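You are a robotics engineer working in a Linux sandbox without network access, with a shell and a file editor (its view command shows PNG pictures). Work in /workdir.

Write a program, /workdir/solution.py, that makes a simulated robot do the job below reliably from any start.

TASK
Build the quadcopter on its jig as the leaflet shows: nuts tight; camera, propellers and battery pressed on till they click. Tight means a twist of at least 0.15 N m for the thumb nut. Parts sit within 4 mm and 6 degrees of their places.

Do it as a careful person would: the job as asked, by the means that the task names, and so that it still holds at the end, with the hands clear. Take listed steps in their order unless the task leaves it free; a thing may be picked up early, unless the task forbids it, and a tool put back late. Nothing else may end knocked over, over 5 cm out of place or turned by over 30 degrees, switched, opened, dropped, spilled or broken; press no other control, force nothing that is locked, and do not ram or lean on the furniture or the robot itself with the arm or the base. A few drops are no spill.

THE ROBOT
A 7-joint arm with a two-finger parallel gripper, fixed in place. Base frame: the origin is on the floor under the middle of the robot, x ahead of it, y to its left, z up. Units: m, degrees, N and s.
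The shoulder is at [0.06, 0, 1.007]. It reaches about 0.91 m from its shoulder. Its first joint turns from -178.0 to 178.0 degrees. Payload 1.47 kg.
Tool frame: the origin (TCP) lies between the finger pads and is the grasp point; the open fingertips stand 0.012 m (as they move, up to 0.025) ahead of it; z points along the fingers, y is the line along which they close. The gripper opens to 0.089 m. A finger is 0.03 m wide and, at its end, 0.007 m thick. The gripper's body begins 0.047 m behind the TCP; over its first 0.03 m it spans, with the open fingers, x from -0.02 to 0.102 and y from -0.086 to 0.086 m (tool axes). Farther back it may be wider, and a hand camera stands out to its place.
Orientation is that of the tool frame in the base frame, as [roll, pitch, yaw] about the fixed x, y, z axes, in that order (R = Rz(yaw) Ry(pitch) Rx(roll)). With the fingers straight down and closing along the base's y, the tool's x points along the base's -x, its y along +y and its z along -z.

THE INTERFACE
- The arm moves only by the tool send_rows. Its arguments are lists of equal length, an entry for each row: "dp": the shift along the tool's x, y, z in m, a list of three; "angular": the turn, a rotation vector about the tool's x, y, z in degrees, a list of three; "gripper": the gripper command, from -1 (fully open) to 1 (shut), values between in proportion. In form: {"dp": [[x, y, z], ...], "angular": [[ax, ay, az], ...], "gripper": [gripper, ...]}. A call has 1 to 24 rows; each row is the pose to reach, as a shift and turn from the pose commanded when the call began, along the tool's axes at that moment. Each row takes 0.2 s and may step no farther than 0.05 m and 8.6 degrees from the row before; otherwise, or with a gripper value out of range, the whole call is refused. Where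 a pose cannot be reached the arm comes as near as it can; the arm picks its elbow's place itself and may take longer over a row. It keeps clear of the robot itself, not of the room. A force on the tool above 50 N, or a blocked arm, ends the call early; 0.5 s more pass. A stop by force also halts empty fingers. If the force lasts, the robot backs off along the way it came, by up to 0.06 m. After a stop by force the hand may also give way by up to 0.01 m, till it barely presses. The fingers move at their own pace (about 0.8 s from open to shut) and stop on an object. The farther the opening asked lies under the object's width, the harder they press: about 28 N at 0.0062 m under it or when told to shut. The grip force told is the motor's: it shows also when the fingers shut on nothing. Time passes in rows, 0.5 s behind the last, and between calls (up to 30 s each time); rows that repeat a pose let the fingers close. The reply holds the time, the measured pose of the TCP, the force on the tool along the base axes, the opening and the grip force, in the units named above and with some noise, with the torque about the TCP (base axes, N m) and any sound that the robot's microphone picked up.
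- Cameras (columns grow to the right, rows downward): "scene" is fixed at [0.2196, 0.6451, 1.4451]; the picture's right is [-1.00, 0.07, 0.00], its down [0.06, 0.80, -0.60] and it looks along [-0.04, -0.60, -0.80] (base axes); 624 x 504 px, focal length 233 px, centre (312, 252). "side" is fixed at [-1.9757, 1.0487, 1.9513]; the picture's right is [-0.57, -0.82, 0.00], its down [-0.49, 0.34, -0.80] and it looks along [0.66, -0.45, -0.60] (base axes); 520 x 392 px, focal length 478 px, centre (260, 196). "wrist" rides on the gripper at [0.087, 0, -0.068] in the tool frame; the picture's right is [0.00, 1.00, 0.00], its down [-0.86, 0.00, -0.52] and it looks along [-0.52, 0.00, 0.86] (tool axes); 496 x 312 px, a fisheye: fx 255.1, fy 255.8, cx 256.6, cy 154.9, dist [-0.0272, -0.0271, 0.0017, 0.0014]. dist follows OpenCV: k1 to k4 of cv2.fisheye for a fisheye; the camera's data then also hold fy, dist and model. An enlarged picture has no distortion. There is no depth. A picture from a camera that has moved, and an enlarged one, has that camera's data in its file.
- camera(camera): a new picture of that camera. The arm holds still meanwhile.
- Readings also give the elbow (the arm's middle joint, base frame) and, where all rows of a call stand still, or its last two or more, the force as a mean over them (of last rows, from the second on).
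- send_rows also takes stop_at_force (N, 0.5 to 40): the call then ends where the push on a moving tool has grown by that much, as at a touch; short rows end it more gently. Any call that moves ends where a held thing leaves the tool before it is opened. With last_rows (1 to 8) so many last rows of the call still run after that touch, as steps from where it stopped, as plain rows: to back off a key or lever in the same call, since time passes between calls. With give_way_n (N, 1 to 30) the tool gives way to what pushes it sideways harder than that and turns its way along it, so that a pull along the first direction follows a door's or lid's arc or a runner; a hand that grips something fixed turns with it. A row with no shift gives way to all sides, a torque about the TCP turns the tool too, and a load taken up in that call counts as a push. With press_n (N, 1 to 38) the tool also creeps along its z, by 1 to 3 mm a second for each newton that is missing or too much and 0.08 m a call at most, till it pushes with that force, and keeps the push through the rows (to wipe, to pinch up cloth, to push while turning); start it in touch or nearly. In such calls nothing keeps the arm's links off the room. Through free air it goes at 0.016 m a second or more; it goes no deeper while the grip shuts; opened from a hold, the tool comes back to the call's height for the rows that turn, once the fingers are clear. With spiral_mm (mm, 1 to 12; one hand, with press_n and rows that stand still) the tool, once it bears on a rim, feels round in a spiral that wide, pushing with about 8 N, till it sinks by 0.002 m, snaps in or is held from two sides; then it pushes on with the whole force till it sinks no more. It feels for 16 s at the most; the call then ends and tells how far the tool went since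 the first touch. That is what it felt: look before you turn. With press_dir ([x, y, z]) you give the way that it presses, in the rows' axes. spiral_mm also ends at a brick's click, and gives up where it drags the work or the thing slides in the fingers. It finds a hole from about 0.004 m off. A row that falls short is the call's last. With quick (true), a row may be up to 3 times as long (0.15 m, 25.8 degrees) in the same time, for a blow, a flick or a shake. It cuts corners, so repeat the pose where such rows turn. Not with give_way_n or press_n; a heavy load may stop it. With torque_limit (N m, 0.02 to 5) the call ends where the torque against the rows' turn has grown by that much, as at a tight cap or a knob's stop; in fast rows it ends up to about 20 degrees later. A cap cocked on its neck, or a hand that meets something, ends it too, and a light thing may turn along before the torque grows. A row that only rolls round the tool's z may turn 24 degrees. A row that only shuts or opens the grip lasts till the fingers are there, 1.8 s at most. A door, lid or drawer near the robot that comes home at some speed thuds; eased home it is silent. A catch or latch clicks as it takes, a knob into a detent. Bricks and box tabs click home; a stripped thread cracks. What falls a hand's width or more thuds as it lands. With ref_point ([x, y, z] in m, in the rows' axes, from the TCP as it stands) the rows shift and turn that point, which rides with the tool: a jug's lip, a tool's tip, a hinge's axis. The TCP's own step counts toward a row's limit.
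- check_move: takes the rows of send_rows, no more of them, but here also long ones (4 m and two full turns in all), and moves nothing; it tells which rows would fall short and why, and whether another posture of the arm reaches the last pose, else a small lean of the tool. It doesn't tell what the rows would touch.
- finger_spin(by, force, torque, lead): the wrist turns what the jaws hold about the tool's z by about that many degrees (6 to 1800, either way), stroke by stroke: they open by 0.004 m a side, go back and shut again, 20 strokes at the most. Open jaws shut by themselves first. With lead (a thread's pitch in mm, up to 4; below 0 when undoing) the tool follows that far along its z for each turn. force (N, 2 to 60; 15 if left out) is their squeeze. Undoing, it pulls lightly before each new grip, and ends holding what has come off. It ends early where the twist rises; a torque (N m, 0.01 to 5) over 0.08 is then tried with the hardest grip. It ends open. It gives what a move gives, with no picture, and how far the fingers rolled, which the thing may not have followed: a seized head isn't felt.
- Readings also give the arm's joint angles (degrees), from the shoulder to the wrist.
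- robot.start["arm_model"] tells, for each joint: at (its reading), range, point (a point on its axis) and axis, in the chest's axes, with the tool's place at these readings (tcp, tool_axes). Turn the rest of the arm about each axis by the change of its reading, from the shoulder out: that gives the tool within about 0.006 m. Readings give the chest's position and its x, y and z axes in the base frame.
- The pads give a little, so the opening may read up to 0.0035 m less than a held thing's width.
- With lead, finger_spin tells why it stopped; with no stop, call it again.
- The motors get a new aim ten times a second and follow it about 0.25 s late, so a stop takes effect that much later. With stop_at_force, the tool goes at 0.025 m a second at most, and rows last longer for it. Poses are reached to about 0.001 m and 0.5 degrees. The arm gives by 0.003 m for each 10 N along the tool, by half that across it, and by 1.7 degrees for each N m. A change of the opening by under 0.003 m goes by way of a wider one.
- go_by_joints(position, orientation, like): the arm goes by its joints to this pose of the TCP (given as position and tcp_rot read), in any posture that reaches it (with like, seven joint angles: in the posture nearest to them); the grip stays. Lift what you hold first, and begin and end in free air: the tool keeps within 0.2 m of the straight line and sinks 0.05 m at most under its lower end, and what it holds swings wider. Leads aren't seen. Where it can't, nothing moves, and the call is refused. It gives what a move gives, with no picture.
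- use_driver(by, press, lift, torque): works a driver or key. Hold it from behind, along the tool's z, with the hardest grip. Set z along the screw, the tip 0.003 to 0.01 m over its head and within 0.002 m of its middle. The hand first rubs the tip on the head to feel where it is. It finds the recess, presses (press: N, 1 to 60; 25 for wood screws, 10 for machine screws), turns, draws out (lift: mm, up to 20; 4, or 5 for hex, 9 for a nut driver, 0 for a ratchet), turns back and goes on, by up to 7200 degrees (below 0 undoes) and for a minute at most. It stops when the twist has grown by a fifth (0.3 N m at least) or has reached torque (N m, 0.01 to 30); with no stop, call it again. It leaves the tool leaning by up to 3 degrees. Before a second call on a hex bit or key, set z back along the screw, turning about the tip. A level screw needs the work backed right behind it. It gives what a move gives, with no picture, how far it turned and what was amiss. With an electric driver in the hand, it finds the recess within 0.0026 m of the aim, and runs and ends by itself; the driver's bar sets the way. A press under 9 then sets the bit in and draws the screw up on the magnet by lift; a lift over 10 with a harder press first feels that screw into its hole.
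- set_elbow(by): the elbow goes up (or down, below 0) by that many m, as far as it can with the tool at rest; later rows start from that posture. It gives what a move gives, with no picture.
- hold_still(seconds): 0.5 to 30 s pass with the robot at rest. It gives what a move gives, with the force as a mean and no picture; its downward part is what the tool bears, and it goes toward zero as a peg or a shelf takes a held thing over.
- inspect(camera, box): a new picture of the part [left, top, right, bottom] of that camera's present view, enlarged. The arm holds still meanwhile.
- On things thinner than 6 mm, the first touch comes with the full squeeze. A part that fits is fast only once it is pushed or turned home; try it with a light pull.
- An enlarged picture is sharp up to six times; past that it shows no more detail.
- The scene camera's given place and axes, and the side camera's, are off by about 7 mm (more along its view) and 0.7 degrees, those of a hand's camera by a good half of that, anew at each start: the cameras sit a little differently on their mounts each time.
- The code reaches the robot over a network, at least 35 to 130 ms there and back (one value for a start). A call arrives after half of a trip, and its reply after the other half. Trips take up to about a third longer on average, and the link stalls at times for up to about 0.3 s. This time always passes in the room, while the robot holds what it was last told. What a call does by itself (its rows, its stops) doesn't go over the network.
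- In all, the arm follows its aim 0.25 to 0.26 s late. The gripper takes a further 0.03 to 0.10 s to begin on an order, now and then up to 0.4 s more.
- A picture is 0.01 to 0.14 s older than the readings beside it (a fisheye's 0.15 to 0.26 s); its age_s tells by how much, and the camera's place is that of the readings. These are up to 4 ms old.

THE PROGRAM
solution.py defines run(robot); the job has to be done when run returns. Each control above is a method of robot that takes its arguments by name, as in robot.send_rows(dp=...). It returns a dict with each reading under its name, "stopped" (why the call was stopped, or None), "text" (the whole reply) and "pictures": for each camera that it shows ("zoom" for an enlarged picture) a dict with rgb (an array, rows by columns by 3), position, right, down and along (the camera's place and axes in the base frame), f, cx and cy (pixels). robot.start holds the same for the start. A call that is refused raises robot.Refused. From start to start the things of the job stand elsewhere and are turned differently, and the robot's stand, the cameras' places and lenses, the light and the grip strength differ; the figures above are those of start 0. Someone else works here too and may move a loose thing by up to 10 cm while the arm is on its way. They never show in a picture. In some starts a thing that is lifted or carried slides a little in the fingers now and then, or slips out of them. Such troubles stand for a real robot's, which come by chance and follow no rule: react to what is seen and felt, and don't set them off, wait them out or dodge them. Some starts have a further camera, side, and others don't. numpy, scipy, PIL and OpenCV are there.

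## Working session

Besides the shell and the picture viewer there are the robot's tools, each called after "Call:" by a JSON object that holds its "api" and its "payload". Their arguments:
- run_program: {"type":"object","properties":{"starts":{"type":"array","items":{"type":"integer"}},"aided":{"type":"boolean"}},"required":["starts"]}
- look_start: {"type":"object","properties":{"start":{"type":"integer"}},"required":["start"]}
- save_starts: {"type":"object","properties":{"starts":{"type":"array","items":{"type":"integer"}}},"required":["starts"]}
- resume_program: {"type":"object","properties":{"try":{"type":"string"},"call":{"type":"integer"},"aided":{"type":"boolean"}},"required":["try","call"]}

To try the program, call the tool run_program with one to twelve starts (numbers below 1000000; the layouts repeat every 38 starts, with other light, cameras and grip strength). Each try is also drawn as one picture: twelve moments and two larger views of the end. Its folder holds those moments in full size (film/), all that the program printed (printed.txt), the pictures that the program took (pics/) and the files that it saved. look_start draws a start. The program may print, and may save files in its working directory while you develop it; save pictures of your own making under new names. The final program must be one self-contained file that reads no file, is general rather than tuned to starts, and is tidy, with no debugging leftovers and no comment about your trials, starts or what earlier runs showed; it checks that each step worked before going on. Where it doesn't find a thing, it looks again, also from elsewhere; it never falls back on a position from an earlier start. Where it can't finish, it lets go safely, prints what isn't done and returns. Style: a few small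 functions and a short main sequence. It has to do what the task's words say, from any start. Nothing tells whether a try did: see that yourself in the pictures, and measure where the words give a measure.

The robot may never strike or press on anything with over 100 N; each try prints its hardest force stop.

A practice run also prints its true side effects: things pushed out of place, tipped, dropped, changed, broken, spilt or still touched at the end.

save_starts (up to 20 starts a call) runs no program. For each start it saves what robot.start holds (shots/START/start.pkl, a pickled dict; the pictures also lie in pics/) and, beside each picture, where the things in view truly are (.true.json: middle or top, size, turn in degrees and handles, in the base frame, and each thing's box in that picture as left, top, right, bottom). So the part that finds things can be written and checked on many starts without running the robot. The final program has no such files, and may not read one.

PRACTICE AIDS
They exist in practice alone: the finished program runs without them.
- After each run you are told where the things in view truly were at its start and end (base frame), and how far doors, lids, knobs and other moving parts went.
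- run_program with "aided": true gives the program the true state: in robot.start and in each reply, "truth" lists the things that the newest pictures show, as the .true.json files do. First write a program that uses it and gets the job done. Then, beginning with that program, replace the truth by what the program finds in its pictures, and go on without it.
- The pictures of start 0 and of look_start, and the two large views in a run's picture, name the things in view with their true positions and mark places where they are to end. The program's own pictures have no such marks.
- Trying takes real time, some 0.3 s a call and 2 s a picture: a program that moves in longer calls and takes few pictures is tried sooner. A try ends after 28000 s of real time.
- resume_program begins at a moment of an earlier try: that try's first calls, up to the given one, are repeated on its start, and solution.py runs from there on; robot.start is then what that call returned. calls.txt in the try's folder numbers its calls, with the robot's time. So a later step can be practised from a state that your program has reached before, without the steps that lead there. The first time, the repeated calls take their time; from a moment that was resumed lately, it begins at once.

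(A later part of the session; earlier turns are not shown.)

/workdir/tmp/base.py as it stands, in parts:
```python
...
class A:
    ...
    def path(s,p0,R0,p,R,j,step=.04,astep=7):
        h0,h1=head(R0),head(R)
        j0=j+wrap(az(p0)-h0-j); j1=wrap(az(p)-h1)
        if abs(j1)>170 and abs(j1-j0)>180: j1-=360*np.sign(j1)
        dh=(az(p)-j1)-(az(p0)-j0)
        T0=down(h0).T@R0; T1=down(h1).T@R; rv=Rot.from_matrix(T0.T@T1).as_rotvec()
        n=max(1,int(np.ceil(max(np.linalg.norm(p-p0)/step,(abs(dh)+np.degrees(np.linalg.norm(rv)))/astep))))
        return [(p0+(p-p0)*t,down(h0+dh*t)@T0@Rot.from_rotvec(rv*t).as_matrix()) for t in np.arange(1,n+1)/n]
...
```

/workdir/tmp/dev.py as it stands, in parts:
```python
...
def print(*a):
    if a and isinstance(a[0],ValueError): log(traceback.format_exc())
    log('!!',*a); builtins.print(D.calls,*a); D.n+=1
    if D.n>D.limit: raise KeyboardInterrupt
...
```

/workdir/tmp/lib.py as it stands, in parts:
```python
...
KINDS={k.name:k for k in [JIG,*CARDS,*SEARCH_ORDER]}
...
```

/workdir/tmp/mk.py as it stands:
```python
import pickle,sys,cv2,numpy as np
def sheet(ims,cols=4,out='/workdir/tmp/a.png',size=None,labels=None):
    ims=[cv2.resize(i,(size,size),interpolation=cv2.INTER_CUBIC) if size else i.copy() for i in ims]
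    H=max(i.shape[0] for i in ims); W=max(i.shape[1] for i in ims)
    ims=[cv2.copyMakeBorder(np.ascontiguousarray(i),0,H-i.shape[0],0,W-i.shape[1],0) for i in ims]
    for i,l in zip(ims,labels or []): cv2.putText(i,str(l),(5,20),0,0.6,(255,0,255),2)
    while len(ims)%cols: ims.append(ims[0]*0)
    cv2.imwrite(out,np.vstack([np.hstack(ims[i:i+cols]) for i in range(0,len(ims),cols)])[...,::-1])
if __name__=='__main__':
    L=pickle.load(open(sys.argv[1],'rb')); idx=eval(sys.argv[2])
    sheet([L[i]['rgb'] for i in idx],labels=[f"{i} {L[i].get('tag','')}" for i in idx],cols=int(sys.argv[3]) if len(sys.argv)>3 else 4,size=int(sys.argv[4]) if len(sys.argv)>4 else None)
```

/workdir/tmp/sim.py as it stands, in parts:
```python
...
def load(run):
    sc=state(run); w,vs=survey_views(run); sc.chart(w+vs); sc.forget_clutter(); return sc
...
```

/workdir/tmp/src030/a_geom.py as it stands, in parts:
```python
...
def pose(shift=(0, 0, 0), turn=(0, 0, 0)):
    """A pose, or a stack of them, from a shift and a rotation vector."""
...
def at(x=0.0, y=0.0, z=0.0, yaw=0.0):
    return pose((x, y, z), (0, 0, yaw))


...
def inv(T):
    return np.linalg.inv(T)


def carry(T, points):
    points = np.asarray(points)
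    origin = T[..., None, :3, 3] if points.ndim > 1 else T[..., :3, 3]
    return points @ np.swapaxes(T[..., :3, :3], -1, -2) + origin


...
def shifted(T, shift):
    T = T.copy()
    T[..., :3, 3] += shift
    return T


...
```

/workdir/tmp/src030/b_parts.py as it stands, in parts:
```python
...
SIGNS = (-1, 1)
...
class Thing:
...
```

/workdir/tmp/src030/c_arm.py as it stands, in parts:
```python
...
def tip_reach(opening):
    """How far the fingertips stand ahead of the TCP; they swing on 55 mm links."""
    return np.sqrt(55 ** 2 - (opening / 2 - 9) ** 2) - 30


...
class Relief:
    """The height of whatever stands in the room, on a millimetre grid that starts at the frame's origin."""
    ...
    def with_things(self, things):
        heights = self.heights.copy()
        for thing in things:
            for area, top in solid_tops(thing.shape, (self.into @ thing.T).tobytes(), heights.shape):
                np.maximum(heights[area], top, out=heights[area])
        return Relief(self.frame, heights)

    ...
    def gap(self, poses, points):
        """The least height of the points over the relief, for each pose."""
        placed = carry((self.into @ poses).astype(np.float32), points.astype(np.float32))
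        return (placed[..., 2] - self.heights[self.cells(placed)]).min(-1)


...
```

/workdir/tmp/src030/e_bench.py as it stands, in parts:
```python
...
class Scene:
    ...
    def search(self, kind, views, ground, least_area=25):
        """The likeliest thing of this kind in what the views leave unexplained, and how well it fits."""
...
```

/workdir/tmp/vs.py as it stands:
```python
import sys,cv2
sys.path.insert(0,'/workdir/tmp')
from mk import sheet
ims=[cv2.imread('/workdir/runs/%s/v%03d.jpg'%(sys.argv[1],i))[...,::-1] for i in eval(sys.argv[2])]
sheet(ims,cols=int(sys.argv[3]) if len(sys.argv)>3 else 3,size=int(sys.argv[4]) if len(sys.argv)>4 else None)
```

```bash
cd /workdir/runs; for r in 030_start69 029_start31; do echo $r; grep -v '   \. ' $r/out.txt | cut -c1-200 | sed -n '/STEP 5/,/STEP 6/p' | grep -v '+ found'; done; awk '($1>=279 && $1<=304) || ($1>=346 && $1<=353)' 030_start107/out.txt | cut -c1-200; cd ../tmp; python vs.py 030_start107 "[84,85,86,89,90,91,111,112,113]" 3 480
```

```text
030_start69
 229  404.4 ==== STEP 5 clamp plate real 476 cpu 45 mem 581
 233  410.0 check bottom plate True 0.87 0.85 [0.37 0.11 0.08] [-0.  0. -0.] 69 
 237  415.4 check yellow motor arm True 0.78 0.76 [-0.14  0.02  0.47] [-0.  -0.  -0.2] 71 
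 241  420.9 check red motor arm True 0.80 0.80 [-0.45 -0.21  0.37] [-0.  -0.  -0.2] 73 
 245  427.0 check red motor arm True 0.80 0.81 [-0.21 -0.26  0.37] [ 0.   0.  -0.4] 75 
 249  432.9 check yellow motor arm True 0.81 0.83 [-0.18 -0.03  0.53] [-0.   0.  -0.1] 77 
 249  432.9 frame [0, 1, 2, 3, 4]
 253  438.9 find clamp plate fit1.03 at[-126.  391.    6.] t9  [78, 79]
 257  446.5 find top plate fit1.02 at[-71. 321.  11.] t0  [80, 81]
 257  446.5 pick top plate w37 m-1.37 drop0.0 pitch20 roll0 tip[1.2 0.  9.2] to [   8. -236.   -3.]
 259  452.3 confirm True 82 [ 0.02 -0.   -0.07] [0.1 0.  0. ]
 262  457.6    left -0.2
 268  472.6 held 83 1.15  | 0.87 d[ 0.9 -0.   0.8] r[0.  3.4 0. ] | 0.88 d[ 0.8 -0.   1. ] r[0.  3.4 0. ] 
 269  475.7    left 2.9
 272  479.3 parked top plate fit1.02 at[   8. -236.    2.] t0 
 278  490.6 find clamp plate fit1.03 at[-125.  391.    7.] t9  [84, 85]
 278  490.6 pick clamp plate w34 m-4.55 drop0.0 pitch46 roll-20 tip[-3.  -4.3 13.8] to [176. 148.  -2.]
 282  499.6 confirm True 86 [ 0.    0.04 -0.11] [0.2 0.2 0.1]
 285  504.9    left 6.6
 286  505.9 !! the fingers met something at the clamp plate
 291  514.6 find clamp plate fit1.03 at[-126.  393.    6.] t8  [87, 88]
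 291  514.6 pick clamp plate w34 m-5.20 drop0.0 pitch-46 roll20 tip[-2.8 -2.2 16.6] to [176. 148.  -2.]
 294  521.0 confirm True 89 [ 0.15 -0.15  0.31] [-0.2 -0.3 -0.1]
 297  526.8    left 1.6
 301  532.0 !! the clamp plate was not caught
 310  542.9 find clamp plate fit1.05 at[-97. 408.   3.] t0  [92, 93]
 348  608.6 find clamp plate fit1.05 at[-97. 409.   3.] t0  [111, 112]
 348  608.6 pick clamp plate w34 m-3.80 drop0.0 pitch36 roll13 tip[-4.4 -0.3 18.3] to [176. 160.  -3.]
 352  617.1 confirm True 113 [0.01 0.04 0.13] [ 0.1  0.  -0. ]
 355  622.5    left 0.7
 359  630.2 held 114 0.85  | 0.31 d[0.  0.1 0. ] r[-0.5 -0.2 -0.3] | 0.62 d[-0.8  0.2  0.1] r[-12.2  -0.7 -11.7] 
 360  633.5    left 3.6
 363  637.0 parked clamp plate fit1.05 at[176. 160.   8.] t0 
 368  645.2 find clamp plate fit1.02 at[186. 160.   7.] t5  [115, 116]
 368  645.2 pick clamp plate w34 m1.18 drop0.0 pitch0 roll0 tip[ 0.  15.2  4. ] to [-0. -1. 18.]
 370  648.3 confirm True 117 [-0.02  0.01 -0.19] [-0.3  0.4  0. ]
 373  653.8    left 0.1
 377  659.5 held 118 0.10  | 0.86 d[ 0.1 -0.  -0. ] r[-0.  -0.1  0.2] | 0.86 d[0.1 0.  0. ] r[-0.  -0.2  0.2] 
 383  670.0    left 30.3
 385  675.9 rub (1.6,) [ 1.  -0.1 -1.5]
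 388  687.6    left 1.2
 388  687.6 lowered True 0.2
 388  687.6 inserted [ 0.53 -0.16  0.26] [-0.3  0.1 -0.1]
 396  698.4 check clamp plate True 0.92 0.91 [ 0.53 -0.17  0.56] [ 0.  -0.  -0.1] 120 
 396  698.4 BUILT clamp plate [ 0.53 -0.17  0.  ] [ 0.  -0.  -0.1] 
 396  698.4 ==== STEP 6 speed controller real 792 cpu 75 mem 581
029_start31
 229  392.8 ==== STEP 5 clamp plate real 368 cpu 48 mem 498
 233  400.1 check bottom plate True 0.86 0.86 [-0.18  0.05  0.52] [-0. -0. -0.] 69 
 237  406.2 check yellow motor arm True 0.82 0.81 [ 0.04 -0.11 -0.02] [ 0.   0.  -0.1] 71 
 241  412.1 check red motor arm True 0.75 0.77 [ 0.14 -0.23  0.95] [ 0.  -0.  -0.3] 73 
 245  417.7 check red motor arm True 0.80 0.82 [ 0.29 -0.13  1.06] [ 0.  -0.  -0.2] 75 
 249  425.2 check yellow motor arm True 0.82 0.82 [ 0.05 -0.29  0.71] [0. 0. 0.] 77 
 249  425.2 frame [0, 1, 2, 3, 4]
 253  431.8 find clamp plate fit1.00 at[-127.  390.    6.] t10  [78, 79]
 257  441.1 find top plate fit1.04 at[-73. 321.  11.] t0  [80, 81]
 257  441.1 pick top plate w37 m-1.23 drop0.0 pitch20 roll0 tip[1.2 0.  9.2] to [   8. -236.   -3.]
 260  451.7 confirm True 82 [ 0.12 -0.04 -0.  ] [-0.   0.1  0. ]
 263  456.8    left -0.3
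 269  471.4 held 83 1.14  | 0.86 d[0.8 0.2 0.8] r[-0.   3.9  0.2] | 0.86 d[0.3 0.1 1.5] r[-0.   3.8  0.2] 
 270  474.4    left 4.1
 273  477.8 parked top plate fit1.04 at[   8. -236.    2.] t0 
 279  488.9 find clamp plate fit0.95 at[-128.  391.    5.] t12  [84, 85]
 279  488.9 pick clamp plate w34 m-4.74 drop0.0 pitch46 roll-20 tip[ 2.6  2.4 16.8] to [176. 136.  -3.]
 283  497.8 confirm True 86 [-0.26  0.36  0.9 ] [-1.8  0.6 -0.1]
 286  503.1    left 3.6
 287  504.1 !! the fingers met something at the clamp plate
 292  514.0 find clamp plate fit1.00 at[-127.  391.    6.] t9  [87, 88]
 292  514.0 pick clamp plate w34 m-4.54 drop0.0 pitch-46 roll20 tip[ 2.6  5.  14.5] to [176. 160.  -3.]
 295  520.2 confirm True 89 [0.03 0.2  0.33] [ 0.2  0.1 -0. ]
 298  525.1    left 7.1
 299  526.6 !! the fingers met something at the clamp plate
 304  533.3 find clamp plate fit0.99 at[-126.  391.    6.] t8  [90, 91]
 342  597.7 find clamp plate fit1.01 at[-126.  392.    5.] t8  [109, 110]
 342  597.7 pick clamp plate w34 m-4.44 drop0.0 pitch-46 roll20 tip[ 2.6  2.4 16.8] to [176. 148.  -3.]
 345  601.8 confirm True 111 [-0.01  0.07 -0.23] [-1.8  0.1 -0.1]
 348  607.1    left 5.4
 349  608.0 !! the fingers met something at the clamp plate
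 354  615.3 find clamp plate fit1.03 at[-123.  392.    2.] t1  [112, 113]
 354  615.3 SHOVE clamp plate fit1.03 at[-123.  392.    2.] t1  [-24.57 -61.26   0.  ] (np.float64(23.665612733704492), array([ 12.26, -44.71,   0.  ]))
 358  627.2    left 0.5
 370  644.9 find clamp plate fit1.04 at[-118.  399.    2.] t1  [116, 117]
 370  644.9 SHOVE clamp plate fit1.04 at[-118.  399.    2.] t1  [-33.63 -56.79   0.  ] (np.float64(145.02467956792964), array([  9.08, -35.58,   0.  ]))
 375  660.1    left 0.9
 383  676.8 find clamp plate fit0.99 at[-61. 415.   3.] t0  [118, 119]
 383  676.8 pick clamp plate w34 m-2.28 drop1.0 pitch36 roll0 tip[ 0.  -9.9 13.1] to [164. 244.  -3.]
 385  683.1 confirm True 120 [-0.02 -0.07  0.48] [-0.6  0.3  0.1]
 388  688.3    left 0.3
 392  695.7 held 121 0.40  | 0.66 d[ 0.3 -0.1  0.2] r[-0.7 -0.7 -0.1] | 0.67 d[ 0.8 -0.2 -0.3] r[-0.9 -0.6 -0.3] 
 393  698.9    left 3.5
 396  702.2 parked clamp plate fit0.99 at[164. 244.   8.] t0 
 401  710.2 find clamp plate fit1.03 at[164. 244.   9.] t10  [122, 123]
 401  710.2 pick clamp plate w44 m1.65 drop0.5 pitch0 roll0 tip[ 0.   0.  -0.5] to [-0.  1. 18.]
 403  714.5 confirm True 124 [-0.02  0.01 -0.17] [ 0.5 -0.2 -0.1]
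 406  719.7    left 0.0
 410  726.9 held 125 0.59  | 0.78 d[0.5 0.1 0.4] r[-0.1 -0.2  0.4] | 0.77 d[0.5 0.1 0.3] r[-0.2 -0.1  0.4] 
 416  737.0    left 27.9
 418  742.7 rub (1.6,) [-0.3 -0.4 -2. ]
 420  752.7    left 0.0
 420  752.7 lowered True 1.4
 420  752.7 inserted [ 0.38 -0.23  1.41] [-0.1 -0.  -0.1]
 427  761.9 check clamp plate True 0.92 0.92 [ 0.27 -0.24  0.68] [-0.   0.   0.1] 127 
 427  761.9 BUILT clamp plate [ 0.27 -0.24  0.  ] [-0.   0.   0.1] 
 427  761.9 ==== STEP 6 speed controller real 753 cpu 85 mem 498
 279  470.6 find clamp plate fit1.02 at[-127.  391.    6.] t9  [84, 85]
 279  470.6 pick clamp plate w34 m-4.64 drop0.0 pitch46 roll-20 tip[-2.6 -4.9 14.4] to [176. 220.  -3.]
 280  472.7   . send_rows 1 {} z827.3 j38,65,-23,59,-22,28,65 F [0.4, 1.2, 0.4] M [0.02, 0.04, -0.03] o88.7 g0  
 281  478.4   . send_rows 22 {} z833.9 j5,62,16,62,-51,20,-90 F [0.6, 0.1, 0.4] M [0.0, 0.01, 0.02] o41.6 g0  
 282  480.1   . send_rows 6 {} z801.2 j3,68,18,58,-54,18,-107 F [-1.0, -0.6, 0.6] M [-0.02, -0.03, -0.02] o41.6 g0  
 283  480.1 confirm True 86 [-0.03 -0.01  0.01] [ 0.  -0.1 -0.1]
 284  481.4   . send_rows 3 {'stop_at_force': 5} z793.1 j4,70,19,55,-53,18,-108 F [0.3, -0.5, 0.3] M [-0.01, 0.01, 0.01] o41.6 g0  
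 285  482.6   . send_rows 3 {'stop_at_force': 5} z787.4 j4,73,20,52,-52,19,-110 F [-0.4, 0.4, 0.5] M [0.02, 0.01, 0.0] o41.6 g0  
 286  484.9   . send_rows 10 {'stop_at_force': 3} z780.7 j5,77,21,45,-50,22,-114 F [-1.1, 0.8, 1.2] M [0.03, 0.04, -0.05] o41.6 g0 STOP row 9: touch 
 286  484.9    left 7.3
 287  486.4   . send_rows 1 {} z800.8 j4,67,18,60,-54,18,-106 F [0.2, -1.0, -0.1] M [0.03, 0.02, 0.02] o41.6 g0  
 287  486.4 !! the fingers met something at the clamp plate
 288  487.8   . send_rows 1 {} z833.4 j2,63,20,62,-53,20,-108 F [0.5, 0.0, 1.1] M [-0.02, 0.05, 0.03] o41.6 g0  
 289  492.7   . send_rows 22 {} z820.4 j-13,62,37,77,-4,14,-45 F [0.1, 0.2, 0.3] M [0.02, 0.04, 0.02] o88.7 g0  
 291  495.6   . send_rows 7 {} z814.7 j-9,55,26,86,-0,3,-31 F [0.5, -0.6, -0.7] M [0.0, 0.01, 0.02] o88.7 g0  
 292  495.6 find clamp plate fit1.02 at[-124.  392.    6.] t8  [87, 88]
 292  495.6 pick clamp plate w34 m-5.10 drop0.0 pitch-46 roll20 tip[-2.3 -5.4 14.9] to [176. 232.  -3.]
 293  497.9   . send_rows 1 {} z828.1 j-9,54,26,86,0,4,-31 F [0.3, 0.9, -0.2] M [-0.03, 0.05, 0.02] o88.7 g0  
 294  501.9   . send_rows 15 {} z800.2 j30,68,-22,62,10,11,49 F [0.1, 0.3, -0.1] M [0.0, -0.02, 0.04] o40.8 g0  
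 295  501.9 confirm True 89 [-0.15 -0.07  0.18] [ 0. -0. -0.]
 296  503.2   . send_rows 3 {'stop_at_force': 5} z794.2 j29,70,-22,59,10,12,49 F [0.1, 0.3, 0.4] M [0.01, -0.01, -0.02] o40.8 g0  
 297  504.4   . send_rows 3 {'stop_at_force': 5} z787.0 j28,73,-22,55,9,14,49 F [-0.2, 0.5, -0.1] M [0.02, -0.04, -0.02] o40.8 g0  
 298  506.9   . send_rows 10 {'stop_at_force': 3} z777.6 j26,78,-22,46,9,17,50 F [-2.4, 0.4, 2.8] M [-0.04, 0.0, -0.01] o40.8 g0  
 298  506.9    left 0.8
 299  508.3   . send_rows 2 {} z782.2 j26,77,-23,46,9,17,50 F [-0.5, -1.0, 6.5] M [-0.26, 0.05, -0.02] o4.5 g26  
 300  509.0   . send_rows 1 {} z782.4 j26,77,-23,46,9,18,50 F [-1.2, -1.4, 5.1] M [-0.25, 0.07, -0.04] o4.5 g26  
 301  511.2   . send_rows 2 {} z785.4 j26,77,-23,47,9,18,50 F [-0.1, -0.5, 0.4] M [-0.01, -0.01, 0.03] o40.7 g0  
 302  512.7   . send_rows 4 {} z789.3 j28,73,-23,55,9,14,50 F [0.1, -0.2, 0.4] M [0.01, -0.02, -0.01] o40.7 g0  
 303  513.8   . send_rows 2 {} z808.2 j28,70,-23,56,9,15,49 F [-0.5, 0.1, 0.7] M [0.0, 0.01, 0.02] o40.7 g0  
 303  513.8 !! the clamp plate was not caught
 304  515.4   . send_rows 1 {} z833.9 j29,67,-23,58,9,16,48 F [0.4, 0.0, 0.1] M [0.01, 0.0, 0.02] o40.7 g0  
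 346  587.2 find clamp plate fit1.03 at[-142.  393.    3.] t2  [109, 110]
 346  587.2 SHOVE clamp plate fit1.03 at[-142.  393.    3.] t2  [-14.33 -64.43   0.  ] (np.float64(43.89760599025999), array([ 15.  , -50.46,   0.  ]))
 347  590.4   . send_rows 1 {} z827.5 j25,52,-7,84,10,0,-2 F [0.7, 0.5, 0.1] M [0.0, 0.03, 0.0] o88.6 g0  
 348  593.8   . send_rows 9 {} z801.9 j16,76,1,49,-5,2,-23 F [-0.4, -0.2, -0.2] M [0.03, -0.02, 0.03] o0.3 g20  
 349  595.6   . send_rows 6 {'stop_at_force': 3} z783.1 j16,79,2,47,-5,2,-24 F [-0.7, -0.4, 0.0] M [0.02, 0.03, 0.0] o0.3 g21  
 350  598.9   . send_rows 14 {'stop_at_force': 3} z773.1 j15,81,2,45,-5,1,-24 F [0.5, 0.0, 0.1] M [0.04, 0.0, 0.02] o0.3 g20  
 350  598.9    left 1.0
 351  599.7   . send_rows 1 {} z773.7 j16,80,2,46,-5,1,-24 F [0.3, -0.1, 0.2] M [0.02, -0.03, 0.0] o0.3 g21  
 352  603.6   . send_rows 17 {'stop_at_force': 6} z773.6 j6,71,8,65,-9,-8,-29 F [0.7, 0.4, -0.1] M [-0.01, 0.07, -0.05] o0.3 g20  
 353  605.6   . send_rows 7 {} z803.8 j7,67,8,67,-9,-6,-28 F [0.3, 0.7, 0.6] M [0.04, 0.01, 0.01] o0.3 g20  
```

View /workdir/tmp/a.png

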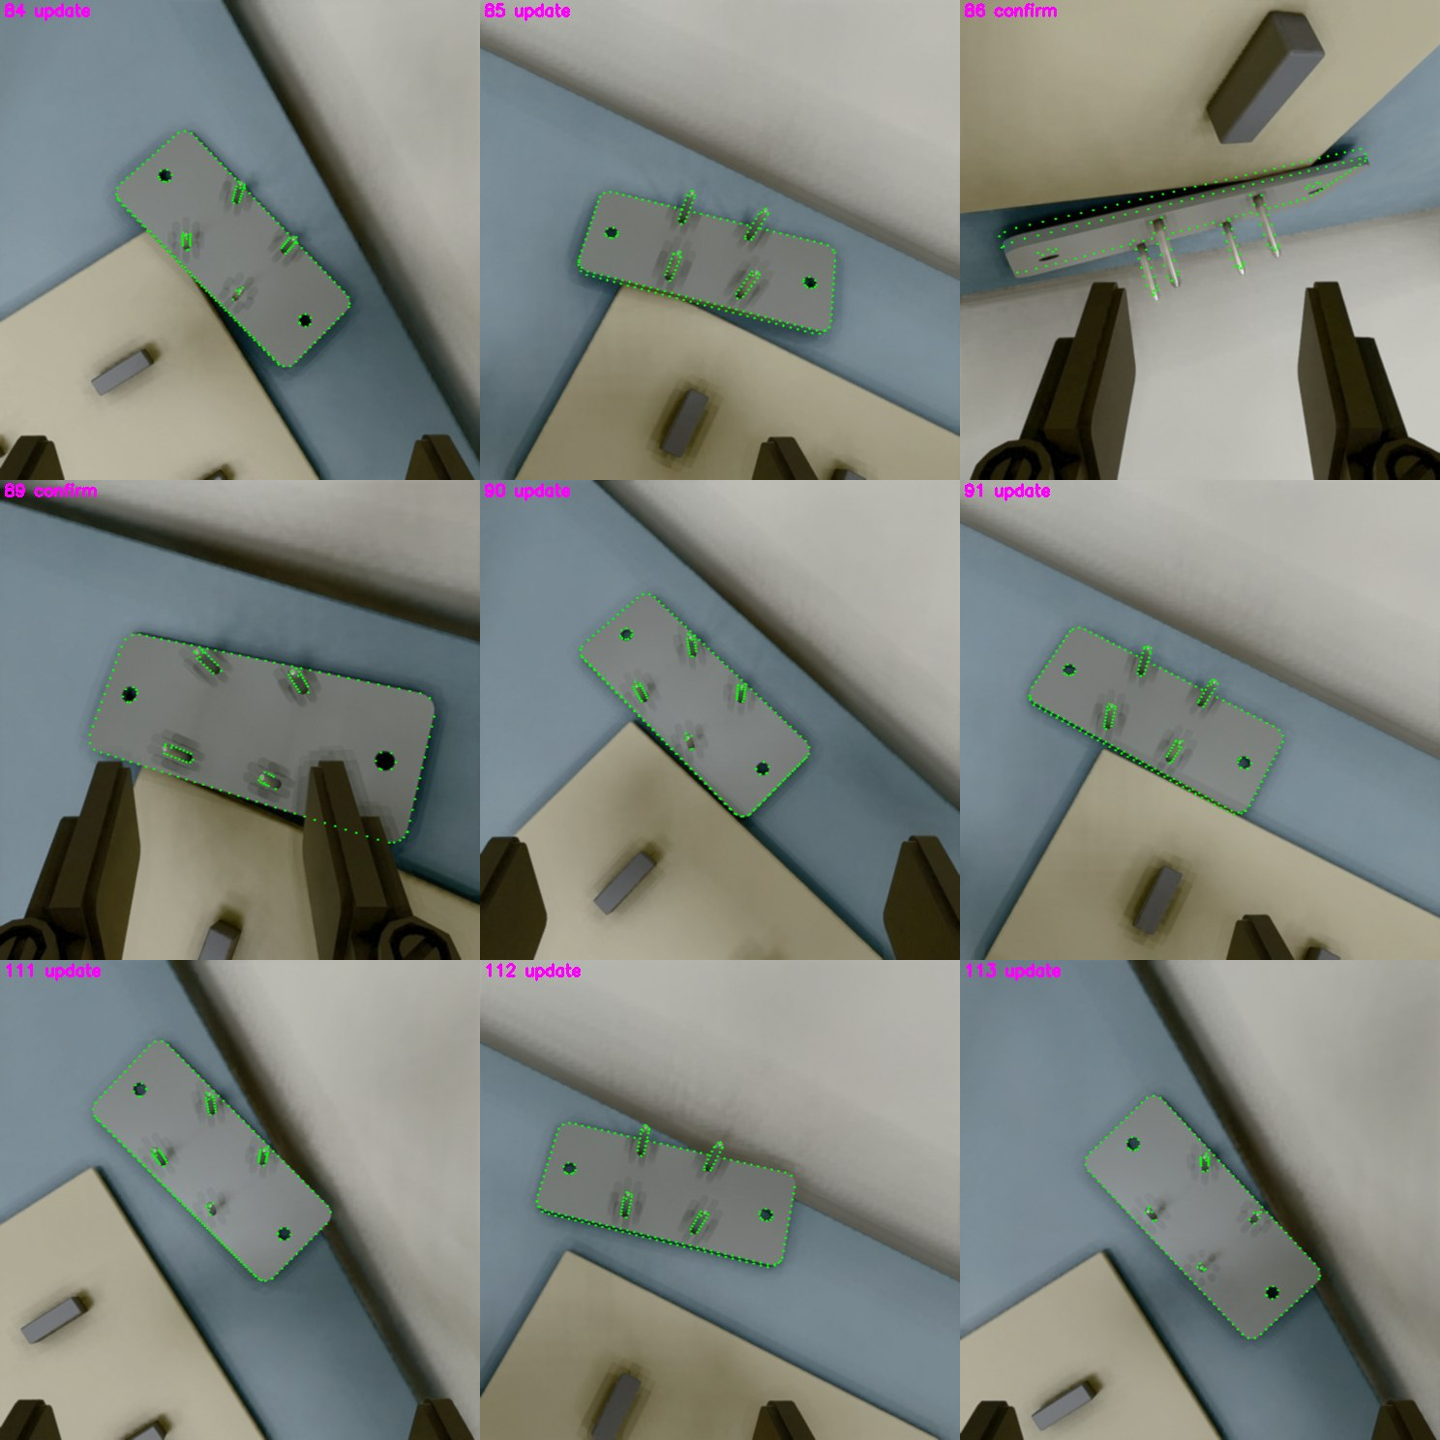

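```bash
cd /workdir/tmp; cat > t15.py <<'E'
from lib import *
import glob,re
cv2.setNumThreads(1)
rows=[]
for d in sorted(glob.glob('/workdir/runs/0[23]*_start*')):
    if not os.path.exists(d+'/out.txt') or not os.path.exists(d+'/stateC.pkl'): continue
    L=open(d+'/out.txt').read().splitlines(); name=None
    try: st=pickle.load(open(d+'/stateC.pkl','rb'))
    except Exception: continue
    for i,l in enumerate(L):
        m=re.search(r' pick (.*) w\d+ m',l)
        if m: name=m[1]
        m=re.search(r'confirm True (\d+) \[(.*?)\]',l)
        if not m: continue
        left=[re.search(r'left (\S+)',x) for x in L[i+1:i+7]]; left=[float(x[1]) for x in left if x]
        if not left: continue
        try: p=pickle.load(open(d+'/p%03d.pkl'%int(m[1]),'rb'))
        except Exception: continue
        tool=p['tool']@at(z=32.8)
        if tool[2,2]>-0.97: continue
        things=[Thing(KINDS[n],T,lo) for n,T,lo,_ in p['things']]
        me=min((t for t in things if t.kind.name==name and t.loose),key=lambda t:np.linalg.norm(t.middle-tool[:3,3]))
        tool=me.T@pose(np.array(m[2].split(),float))@inv(me.T)@tool
        near=[t for t in things if t is not me and not t.loose and np.linalg.norm(t.middle-tool[:3,3])<t.shape.radius+50]
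        frame=shifted(np.eye(4),(tool[0,3]-70,tool[1,3]-70,things[0].T[2,3]-8))
        R=Relief(frame,np.zeros((140,140),np.float32)).with_things(near)
        o=p['opening']; z=tip_reach(o)-max(left[0],0); H=[]
        for t in (6,8,9,10,11,12,13,15,17):
            pts=np.array([(x,s*(o/2+t),z) for x in np.linspace(-14,14,29) for s in SIGNS]); H.append(-R.gap(tool,pts))
        rows.append((d[-12:],l[:4],name,left[0],np.round(H,1)))
print(len(rows))
for r in rows:
    if r[3]>2.5 or r[4][:7].max()>3.5: print(*r)
E
timeout 570 python t15.py
```

```text
Traceback (most recent call last):
  File "/workdir/tmp/t15.py", line 15, in <module>
    left=[re.search(r'left (\S+)',x) for x in L[i+1:i+7]]; left=[float(x[1]) for x in left if x]
                                                                 ~~~~~^^^^^^
ValueError: could not convert string to float: 'the'
```

```bash
cd /workdir/tmp; sed -i "s/r'left (\\\\S+)'/r'left (-?[0-9.]+)'/" t15.py; grep -n "left=" t15.py; timeout 570 python t15.py > o0.txt; wc -l o0.txt; head -1 o0.txt; awk '{print}' o0.txt | grep -v "^$" | cut -c1-130 | head -90
```

```text
15:        left=[re.search(r'left (-?[0-9.]+)',x) for x in L[i+1:i+7]]; left=[float(x[1]) for x in left if x]
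80 o0.txt
1541
1541
s/020_start0  404 sleeve 0.8 [0.1 0.2 6.  6.  6.  6.  6.  6.  6. ]
s/020_start0  723 yellow propeller -0.9 [-0.8 -0.7 -0.7 -0.7  7.2  7.2  7.3 -0.7 -0.6]
s/020_start1  313 yellow motor arm 0.5 [-0.3 -0.2  5.1  5.1  5.1  5.1  5.1  5.2  5.2]
/020_start12  192 red motor arm 0.0 [-0.6 -0.6 -0.6 -0.6 -0.6  3.8  3.8  3.9  4. ]
s/020_start7  768 red propeller -0.4 [ 0.5  0.5 10.  10.  10.  10.  10.  10.   0.5]
/021_start40   67 thumb nut -0.3 [-4.6 -4.5  7.9  7.9  7.8  7.7  7.7  7.6  7.5]
/021_start40   86 yellow propeller 0.7 [-0.3 -0.2 -0.2 -0.1 -0.1 -0.1 12.  12.  12. ]
/021_start40  123 bottom plate -0.1 [-1.1 -1.1 -1.1 -1.1 -1.1 -1.1  6.6  6.6  6.6]
/021_start40  298 clamp plate 1.1 [-3.7 -3.2 -3.  -2.8  6.7  6.9  7.1  7.5  8. ]
/021_start46  403 sleeve 1.1 [-0.1 -0.1 -0.1 -0.1  5.4  5.4  5.4  5.4  5.5]
/021_start47  820 yellow propeller 0.3 [-2.2 -2.1  5.8  5.9  5.9  5.9 -2.1 -2.1 -2.1]
/021_start48  598 thumb nut 0.4 [-5.  -5.  -5.  -5.   4.   4.1  4.1  4.1  4.1]
/021_start49  253 red motor arm -1.0 [-1.5 -1.4 -1.4  6.5  6.5  6.6  6.6 -1.3 -1.3]
/021_start49  446 flight controller 8.4 [-14.3 -14.3 -14.3 -14.3 -14.3 -14.3 -14.3 -14.3 -14.3]
/021_start49  456 flight controller 8.6 [-16.3 -16.3 -16.3 -16.3 -16.3 -16.3 -16.3 -16.3 -16.3]
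/021_start57  787 red propeller 0.0 [-0.7 -0.7 -0.7 -0.7 -0.7  8.7 -0.7  8.7 -0.7]
/023_start21  824 yellow propeller 1.2 [-1.2 -1.1 -1.1 -1.1 -1.1 -1.1  8.4 -1.1 -1.1]
/023_start22   69 red motor arm 1.6 [-0.2 -0.2  9.3  9.3  9.3  9.3  9.3  9.3  9.3]
/023_start22  168 red motor arm 0.7 [0.9 0.9 0.9 0.9 6.3 6.3 6.3 6.3 6.3]
/023_start25   86 red propeller 0.4 [-1.7 -1.7 -1.7 -1.7 -1.7 -1.7  7.4  7.3  7.3]
/023_start25 1068 battery 0.1 [-5.6  3.6  3.6  3.6  3.6  3.6  3.7  3.7  3.7]
/023_start84  661 yellow propeller 0.6 [-0.9  6.4  6.5  6.4  6.4 -0.9 -0.9 -0.8 -0.8]
025_start102  533 thumb nut -0.4 [-3.5 -3.5 -3.5 -3.5 -3.5 -3.4  5.8  5.8  5.9]
/025_start76   85 thumb nut -0.1 [-4.2 -4.2 -4.2 -4.2  3.8  3.8  9.4  9.3  3.8]
/025_start76  847 yellow propeller -0.5 [-1.4 -1.4 -1.4 -1.4 -1.4  6.5  6.5  6.5 -1.4]
/025_start77  206 yellow propeller 0.3 [-8.  -8.   3.9  3.9  4.   4.   4.   4.1  4.1]
/025_start77  766 yellow propeller 0.5 [-2.  -2.  -2.   7.5  7.5  7.5  7.5  7.5  7.6]
/025_start78   66 thumb nut -0.0 [-3.7 -3.7 11.  11.  11.  11.  11.  11.  11. ]
/025_start78   86 yellow propeller 0.7 [-0.6 -0.6 -0.6 -0.6 -0.6 -0.6 11.6 11.6 11.6]
/025_start78  124 bottom plate -0.1 [-1.  -1.  -0.9 -0.9 -0.9 -0.9  6.6  6.6  6.6]
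/025_start78  331 clamp plate 0.1 [ 0.5  0.9  1.2  1.4  1.7 11.2 11.4 11.9 12.4]
/025_start90  126 yellow propeller 1.0 [-6.2 -6.1 -6.1 -6.1 -6.1  7.2  7.3  7.2  7. ]
/025_start90  207 yellow motor arm 0.1 [-3.8 -3.7 -3.7 -3.7 -3.7  5.7  5.7  5.8  5.8]
/025_start90  237 red motor arm 0.5 [-2.2  5.8  5.8  5.8  5.8 -2.2 -2.2 -2.1 -2.1]
/025_start92  106 bottom plate 3.2 [-4.4 -4.3  7.4  7.5  7.6  7.5  7.6  7.6  7.6]
/025_start92  174 red motor arm -0.4 [-3.  -3.  -3.  -3.  -3.  -3.   6.2  6.2  6.2]
/026_start62  271 clamp plate -0.3 [-0.8 -0.8 -0.8 -0.7 -0.7 -0.7  5.1  5.1  5. ]
/026_start62  800 battery 0.1 [-3.7 -3.6 -3.6 -3.6 -3.6 -3.6  5.7  5.7  5.7]
/026_start87  210 red motor arm -0.5 [-2.9  5.   5.   5.1  5.1  5.1 -2.9 -2.8 -2.8]
/026_start87  386 flight controller 6.8 [-13.8 -13.8 -13.8 -13.8 -13.8 -13.8 -13.8 -13.8 -13.8]
/026_start87  397 flight controller 6.3 [-13.4 -13.4 -13.4 -13.3 -13.3 -13.3 -13.3 -13.3 -13.3]
/026_start90  126 yellow propeller 1.6 [-2.7 -2.5 -2.4 -2.2 -2.1  6.6  6.5  6.2  5.9]
/026_start90  259 red motor arm -0.3 [-3.9  4.1  4.1  4.1  4.1 -3.9 -3.9 -3.8 -3.8]
/026_start95  751 red propeller -0.6 [-1.3 -1.3 -1.3 -1.3 -1.3  8.2  8.2  8.2 -1.3]
/026_start99   69 sleeve 0.8 [ 0.6  0.6  0.6  0.6 13.9 14.8 15.1 15.1  0.6]
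/027_start83  762 red propeller -0.4 [-0.8 -0.8 -0.7  8.6  8.7  8.7  8.7  8.7 -0.6]
/027_start88  171 yellow motor arm -0.7 [-2.5 -2.5 -2.5 -2.5  7.   7.   7.   7.   7. ]
/027_start88  229 red motor arm 0.3 [0.7 0.8 5.4 5.4 5.4 5.4 5.4 5.3 5.3]
/027_start93   88 thumb nut -0.4 [-5.2 -5.2 -5.2 -5.2 -5.2  4.3  4.3  4.3  4.3]
/027_start93  757 red propeller -0.4 [-2.6 -2.6 -2.6  6.3  6.3  6.3  6.3  6.3  6.2]
/027_start97  625 thumb nut -0.0 [-1.  -1.  -1.   4.   4.   4.   4.   3.9  3.9]
/027_start97  849 yellow propeller -1.2 [-1.4 -1.4 -1.4 -1.4  6.1 -1.3 -1.3 -1.3 -1.3]
/027_start98   67 red motor arm 1.7 [-0.7 -0.7  8.8  8.8  8.8  8.8  8.8  8.8  8.8]
/029_start28  826 red propeller 0.2 [-0.7  8.8  8.8  8.8  8.8  8.8  8.8  8.8  8.8]
/029_start29  216 yellow motor arm 2.5 [-0.9 -0.9 -0.9  8.5  8.5  8.5  8.5  8.5  8.5]
/029_start31  130 yellow motor arm -0.7 [-2.3 -2.3 -2.3  6.6  6.6  6.6  6.6  6.5  6.5]
/029_start31  599 top plate 0.2 [-0.3 -0.3 -0.3 -0.3 -0.2  7.8  7.8  7.8 -0.2]
/029_start36  107 yellow propeller 4.3 [-4.4 -4.3 -4.3 -4.3  7.9  8.1  8.2  8.2  8.3]
/029_start36  119 yellow propeller 4.2 [-4.4 -4.4 -4.4 -4.4  7.8  8.   8.   8.1  8.1]
/029_start36  131 yellow propeller 4.0 [-5.  -5.  -5.  -5.   7.3  7.5  7.5  7.5  7.5]
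/029_start36  143 bottom plate 0.4 [-2.3 -2.4 -2.5  6.7  6.7  6.7  6.6  6.5  6.4]
030_start104  196 red motor arm 0.2 [-1.5 -1.5 -1.5 -1.5  7.7  8.   8.   8.   8. ]
030_start105  233 yellow motor arm 1.9 [-1.7 -1.7  7.8  7.8  7.8  7.8  7.8  7.8  7.8]
030_start107  128 yellow motor arm 0.4 [-2.6 -2.6 -2.6  6.8  6.8  6.8  6.8  6.8  6.8]
030_start112  107 yellow propeller 4.4 [-6.  -6.  -6.  -6.   5.9  6.1  6.1  6.1  6.1]
030_start112  118 yellow propeller 4.3 [-4.4 -4.4 -4.3 -4.3  7.2  7.4  7.4  7.4  7.3]
030_start112  130 yellow propeller 4.8 [-5.4 -5.4 -5.4  6.   6.3  6.3  6.3  6.3  6.3]
030_start112  144 bottom plate 0.9 [-3.9 -4.   5.2  5.2  5.2  5.1  5.1  5.   4.9]
030_start112  731 yellow propeller 0.6 [-1.4 -1.3 -1.3 -1.2 -1.2 -1.2 14.9 14.9 15. ]
/030_start66  236 red motor arm 0.8 [-0.4  8.4  8.8  8.8  8.8  8.8  8.8  8.8  8.8]
/030_start67  238 yellow motor arm 1.8 [-1.9 -1.8 -1.8 -1.8  7.5  7.6  7.6  7.6  7.6]
/030_start67  756 red propeller 0.9 [-4.2 -4.1 -4.1 -4.1 -4.1 -4.1  5.4  5.4  5.5]
/030_start68   87 red motor arm 0.3 [-1.1 -1.3  7.   7.3  7.4  7.3  7.2  6.9  6.7]
/030_start68  423 sleeve 0.3 [-0.2 -0.2 -0.2 -0.2 -0.2  5.3  5.3  5.3  5.3]
/030_start74   90 thumb nut -0.1 [-5.5 -5.5 -5.4 -5.4 -5.4  4.1  4.1  4.1  4.2]
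/030_start74  108 yellow propeller 4.0 [-5.6 -5.5 -5.5  6.4  6.8  6.8  6.9  6.9  7. ]
/030_start74  119 yellow propeller 4.3 [-6.2 -6.2 -6.2 -6.2 -6.2 -6.2  6.2  6.2  6.3]
/030_start74  130 yellow propeller 4.2 [-4.2 -4.2 -4.2 -4.2  8.1  8.2  8.2  8.2  8.2]
/030_start74  141 bottom plate -0.4 [-1.1 -1.2  8.   8.   7.9  7.9  7.9  7.8  7.7]
```

```bash
cd /workdir/tmp; python - <<'E'
s=open('t15.py').read()
a=s.index("        near=[t for"); b=s.index("print(len(rows))")
s=s[:a]+'''        o=p['opening']; z=tip_reach(o)-max(left[0],0)
        pts=carry(inv(things[0].T)@tool,np.array([(x,s*(o/2+t),z) for x in np.linspace(-15,15,31) for s in SIGNS for t in (0,3.5,7)]))
        dd=np.abs(pts[:,:2])-(66,76); k=np.linalg.norm(dd,axis=1).argmin()
        if np.linalg.norm(dd[k])<24 and pts[k,2]<13: print(d[-12:],l[:4],name,left[0],'rim %.1f'%(np.linalg.norm(dd[k])-11),pts[k].round(1),'box %.1f'%(np.abs(dd).max(1).min()-11))
'''
open('t16.py','w').write(s)
E
timeout 570 python t16.py
```

```text
s/020_start0   64 sleeve 0.8 rim -0.4 [66.4 65.4 11.9] box -0.4
s/020_start0   83 sleeve 1.2 rim -2.5 [74.  73.1 12.7] box -4.3
s/020_start1   68 camera 0.8 rim -2.5 [-57.6  74.7  12.2] box -2.6
s/020_start1   95 thumb nut 0.1 rim 4.1 [ 50.9 -77.5   5. ] box 2.3
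s/020_start1  157 yellow propeller 0.9 rim 8.3 [-59.2 -94.    0.1] box 6.5
s/020_start4   71 yellow propeller 0.1 rim 2.7 [54.  82.7  0.7] box 1.0
s/020_start6   69 sleeve 1.7 rim -6.4 [65.7 71.5 11.9] box -6.7
/021_start40   67 thumb nut -0.3 rim 10.7 [61.1 54.8  7.6] box 9.3
/021_start40   86 yellow propeller 0.7 rim 3.0 [ 69.6 -89.6   0.5] box 2.6
/021_start49   69 sleeve 1.1 rim -9.6 [ 64.8 -75.2  12.3] box -9.8
/021_start49  158 yellow propeller 0.4 rim 10.0 [-63.8 -96.9   2. ] box 9.4
/021_start57   69 yellow motor arm 1.6 rim 5.8 [ 81.8 -81.9   9. ] box 4.8
/021_start57  103 thumb nut -0.1 rim 11.0 [-44.7  70.4   5.1] box 7.1
/023_start20   62 yellow motor arm 0.7 rim 6.7 [ 80.1 -65.2   0.2] box 3.1
/023_start21   70 sleeve 0.4 rim -1.4 [74.4 71.4 11.7] box -2.9
/023_start23   87 yellow motor arm 1.1 rim 9.1 [-83.5 -85.9   0.4] box 5.4
/025_start77   90 clamp plate -0.6 rim 11.1 [-80.4  59.2   6.2] box 5.6
/025_start77  112 thumb nut 0.1 rim 3.6 [ 70.6 -62.2   6.4] box 1.3
/025_start77  191 yellow propeller 1.2 rim 8.7 [-57.6 -93.8   0.5] box 6.1
/025_start77  206 yellow propeller 0.3 rim 1.9 [-53.2 -74.7   8.7] box 1.3
/025_start78   66 thumb nut -0.0 rim 9.2 [62.3 56.2  3.9] box 7.8
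/025_start78   86 yellow propeller 0.7 rim 2.7 [ 69.6 -89.2   0.8] box 2.2
/025_start80   71 yellow propeller 0.1 rim 2.5 [54.4 82.9  4.9] box 0.6
/025_start89   89 camera -0.3 rim 11.9 [-84.7  62.8   4.8] box 7.6
/025_start92  106 bottom plate 3.2 rim 1.3 [-75.5  83.8   5.3] box -2.2
/025_start92  117 bottom plate -0.2 rim 7.3 [-66.1  94.3   3.2] box 7.3
/026_start62   88 yellow propeller -0.2 rim 10.9 [-82.  -61.1   1.8] box 5.0
/026_start87  116 yellow propeller 0.4 rim 8.6 [-76.8 -92.3   1.6] box 5.3
/026_start95   67 yellow motor arm 1.6 rim 7.0 [ 83.  -81.8   7.9] box 6.0
/026_start95  104 thumb nut -1.2 rim 8.7 [-47.   70.8   3.2] box 8.0
/026_start99   88 yellow motor arm 1.2 rim 8.6 [-82.1 -87.   -0.6] box 4.0
/027_start93   70 yellow motor arm 1.1 rim 7.4 [-47.7 -78.5   0.8] box 5.3
/029_start36   69 sleeve 0.1 rim 2.2 [-54.   81.4  11.7] box 1.0
/029_start36  107 yellow propeller 4.3 rim 4.7 [-50.6 -79.2   4.4] box 2.2
/029_start36  119 yellow propeller 4.2 rim 4.5 [-51.  -79.6   4.5] box 2.2
/029_start36  131 yellow propeller 4.0 rim 4.3 [-51.  -79.2   5.1] box 2.0
030_start112   69 sleeve 1.5 rim -1.4 [-57.2  72.   12.7] box -3.4
030_start112   88 thumb nut 0.5 rim 8.9 [54.5 59.7  6.1] box 4.7
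030_start112  107 yellow propeller 4.4 rim 4.1 [-51.2 -79.2   6.4] box 2.0
030_start112  118 yellow propeller 4.3 rim 4.2 [-51.1 -78.7   5. ] box 1.9
030_start112  130 yellow propeller 4.8 rim 3.4 [-51.9 -78.8   6.1] box 1.2
030_start112  731 yellow propeller 0.6 rim 5.8 [-51.2 -84.    3.8] box 3.8
030_start112  915 yellow propeller -0.7 rim 5.6 [-82.  -80.3   8.6] box 5.0
/030_start70   66 red propeller 2.3 rim 3.2 [ 78.8 -69.7   4.6] box 1.4
/030_start70  142 red propeller -0.5 rim 11.0 [ 73.5 -55.3   5.2] box 6.5
/030_start74  108 yellow propeller 4.0 rim 3.6 [-51.7 -78.7   5.8] box 1.4
/030_start74  119 yellow propeller 4.3 rim 6.1 [-49.3 -79.2   6.3] box 3.5
/030_start74  130 yellow propeller 4.2 rim 4.1 [-51.4 -79.7   4.3] box 1.7
```

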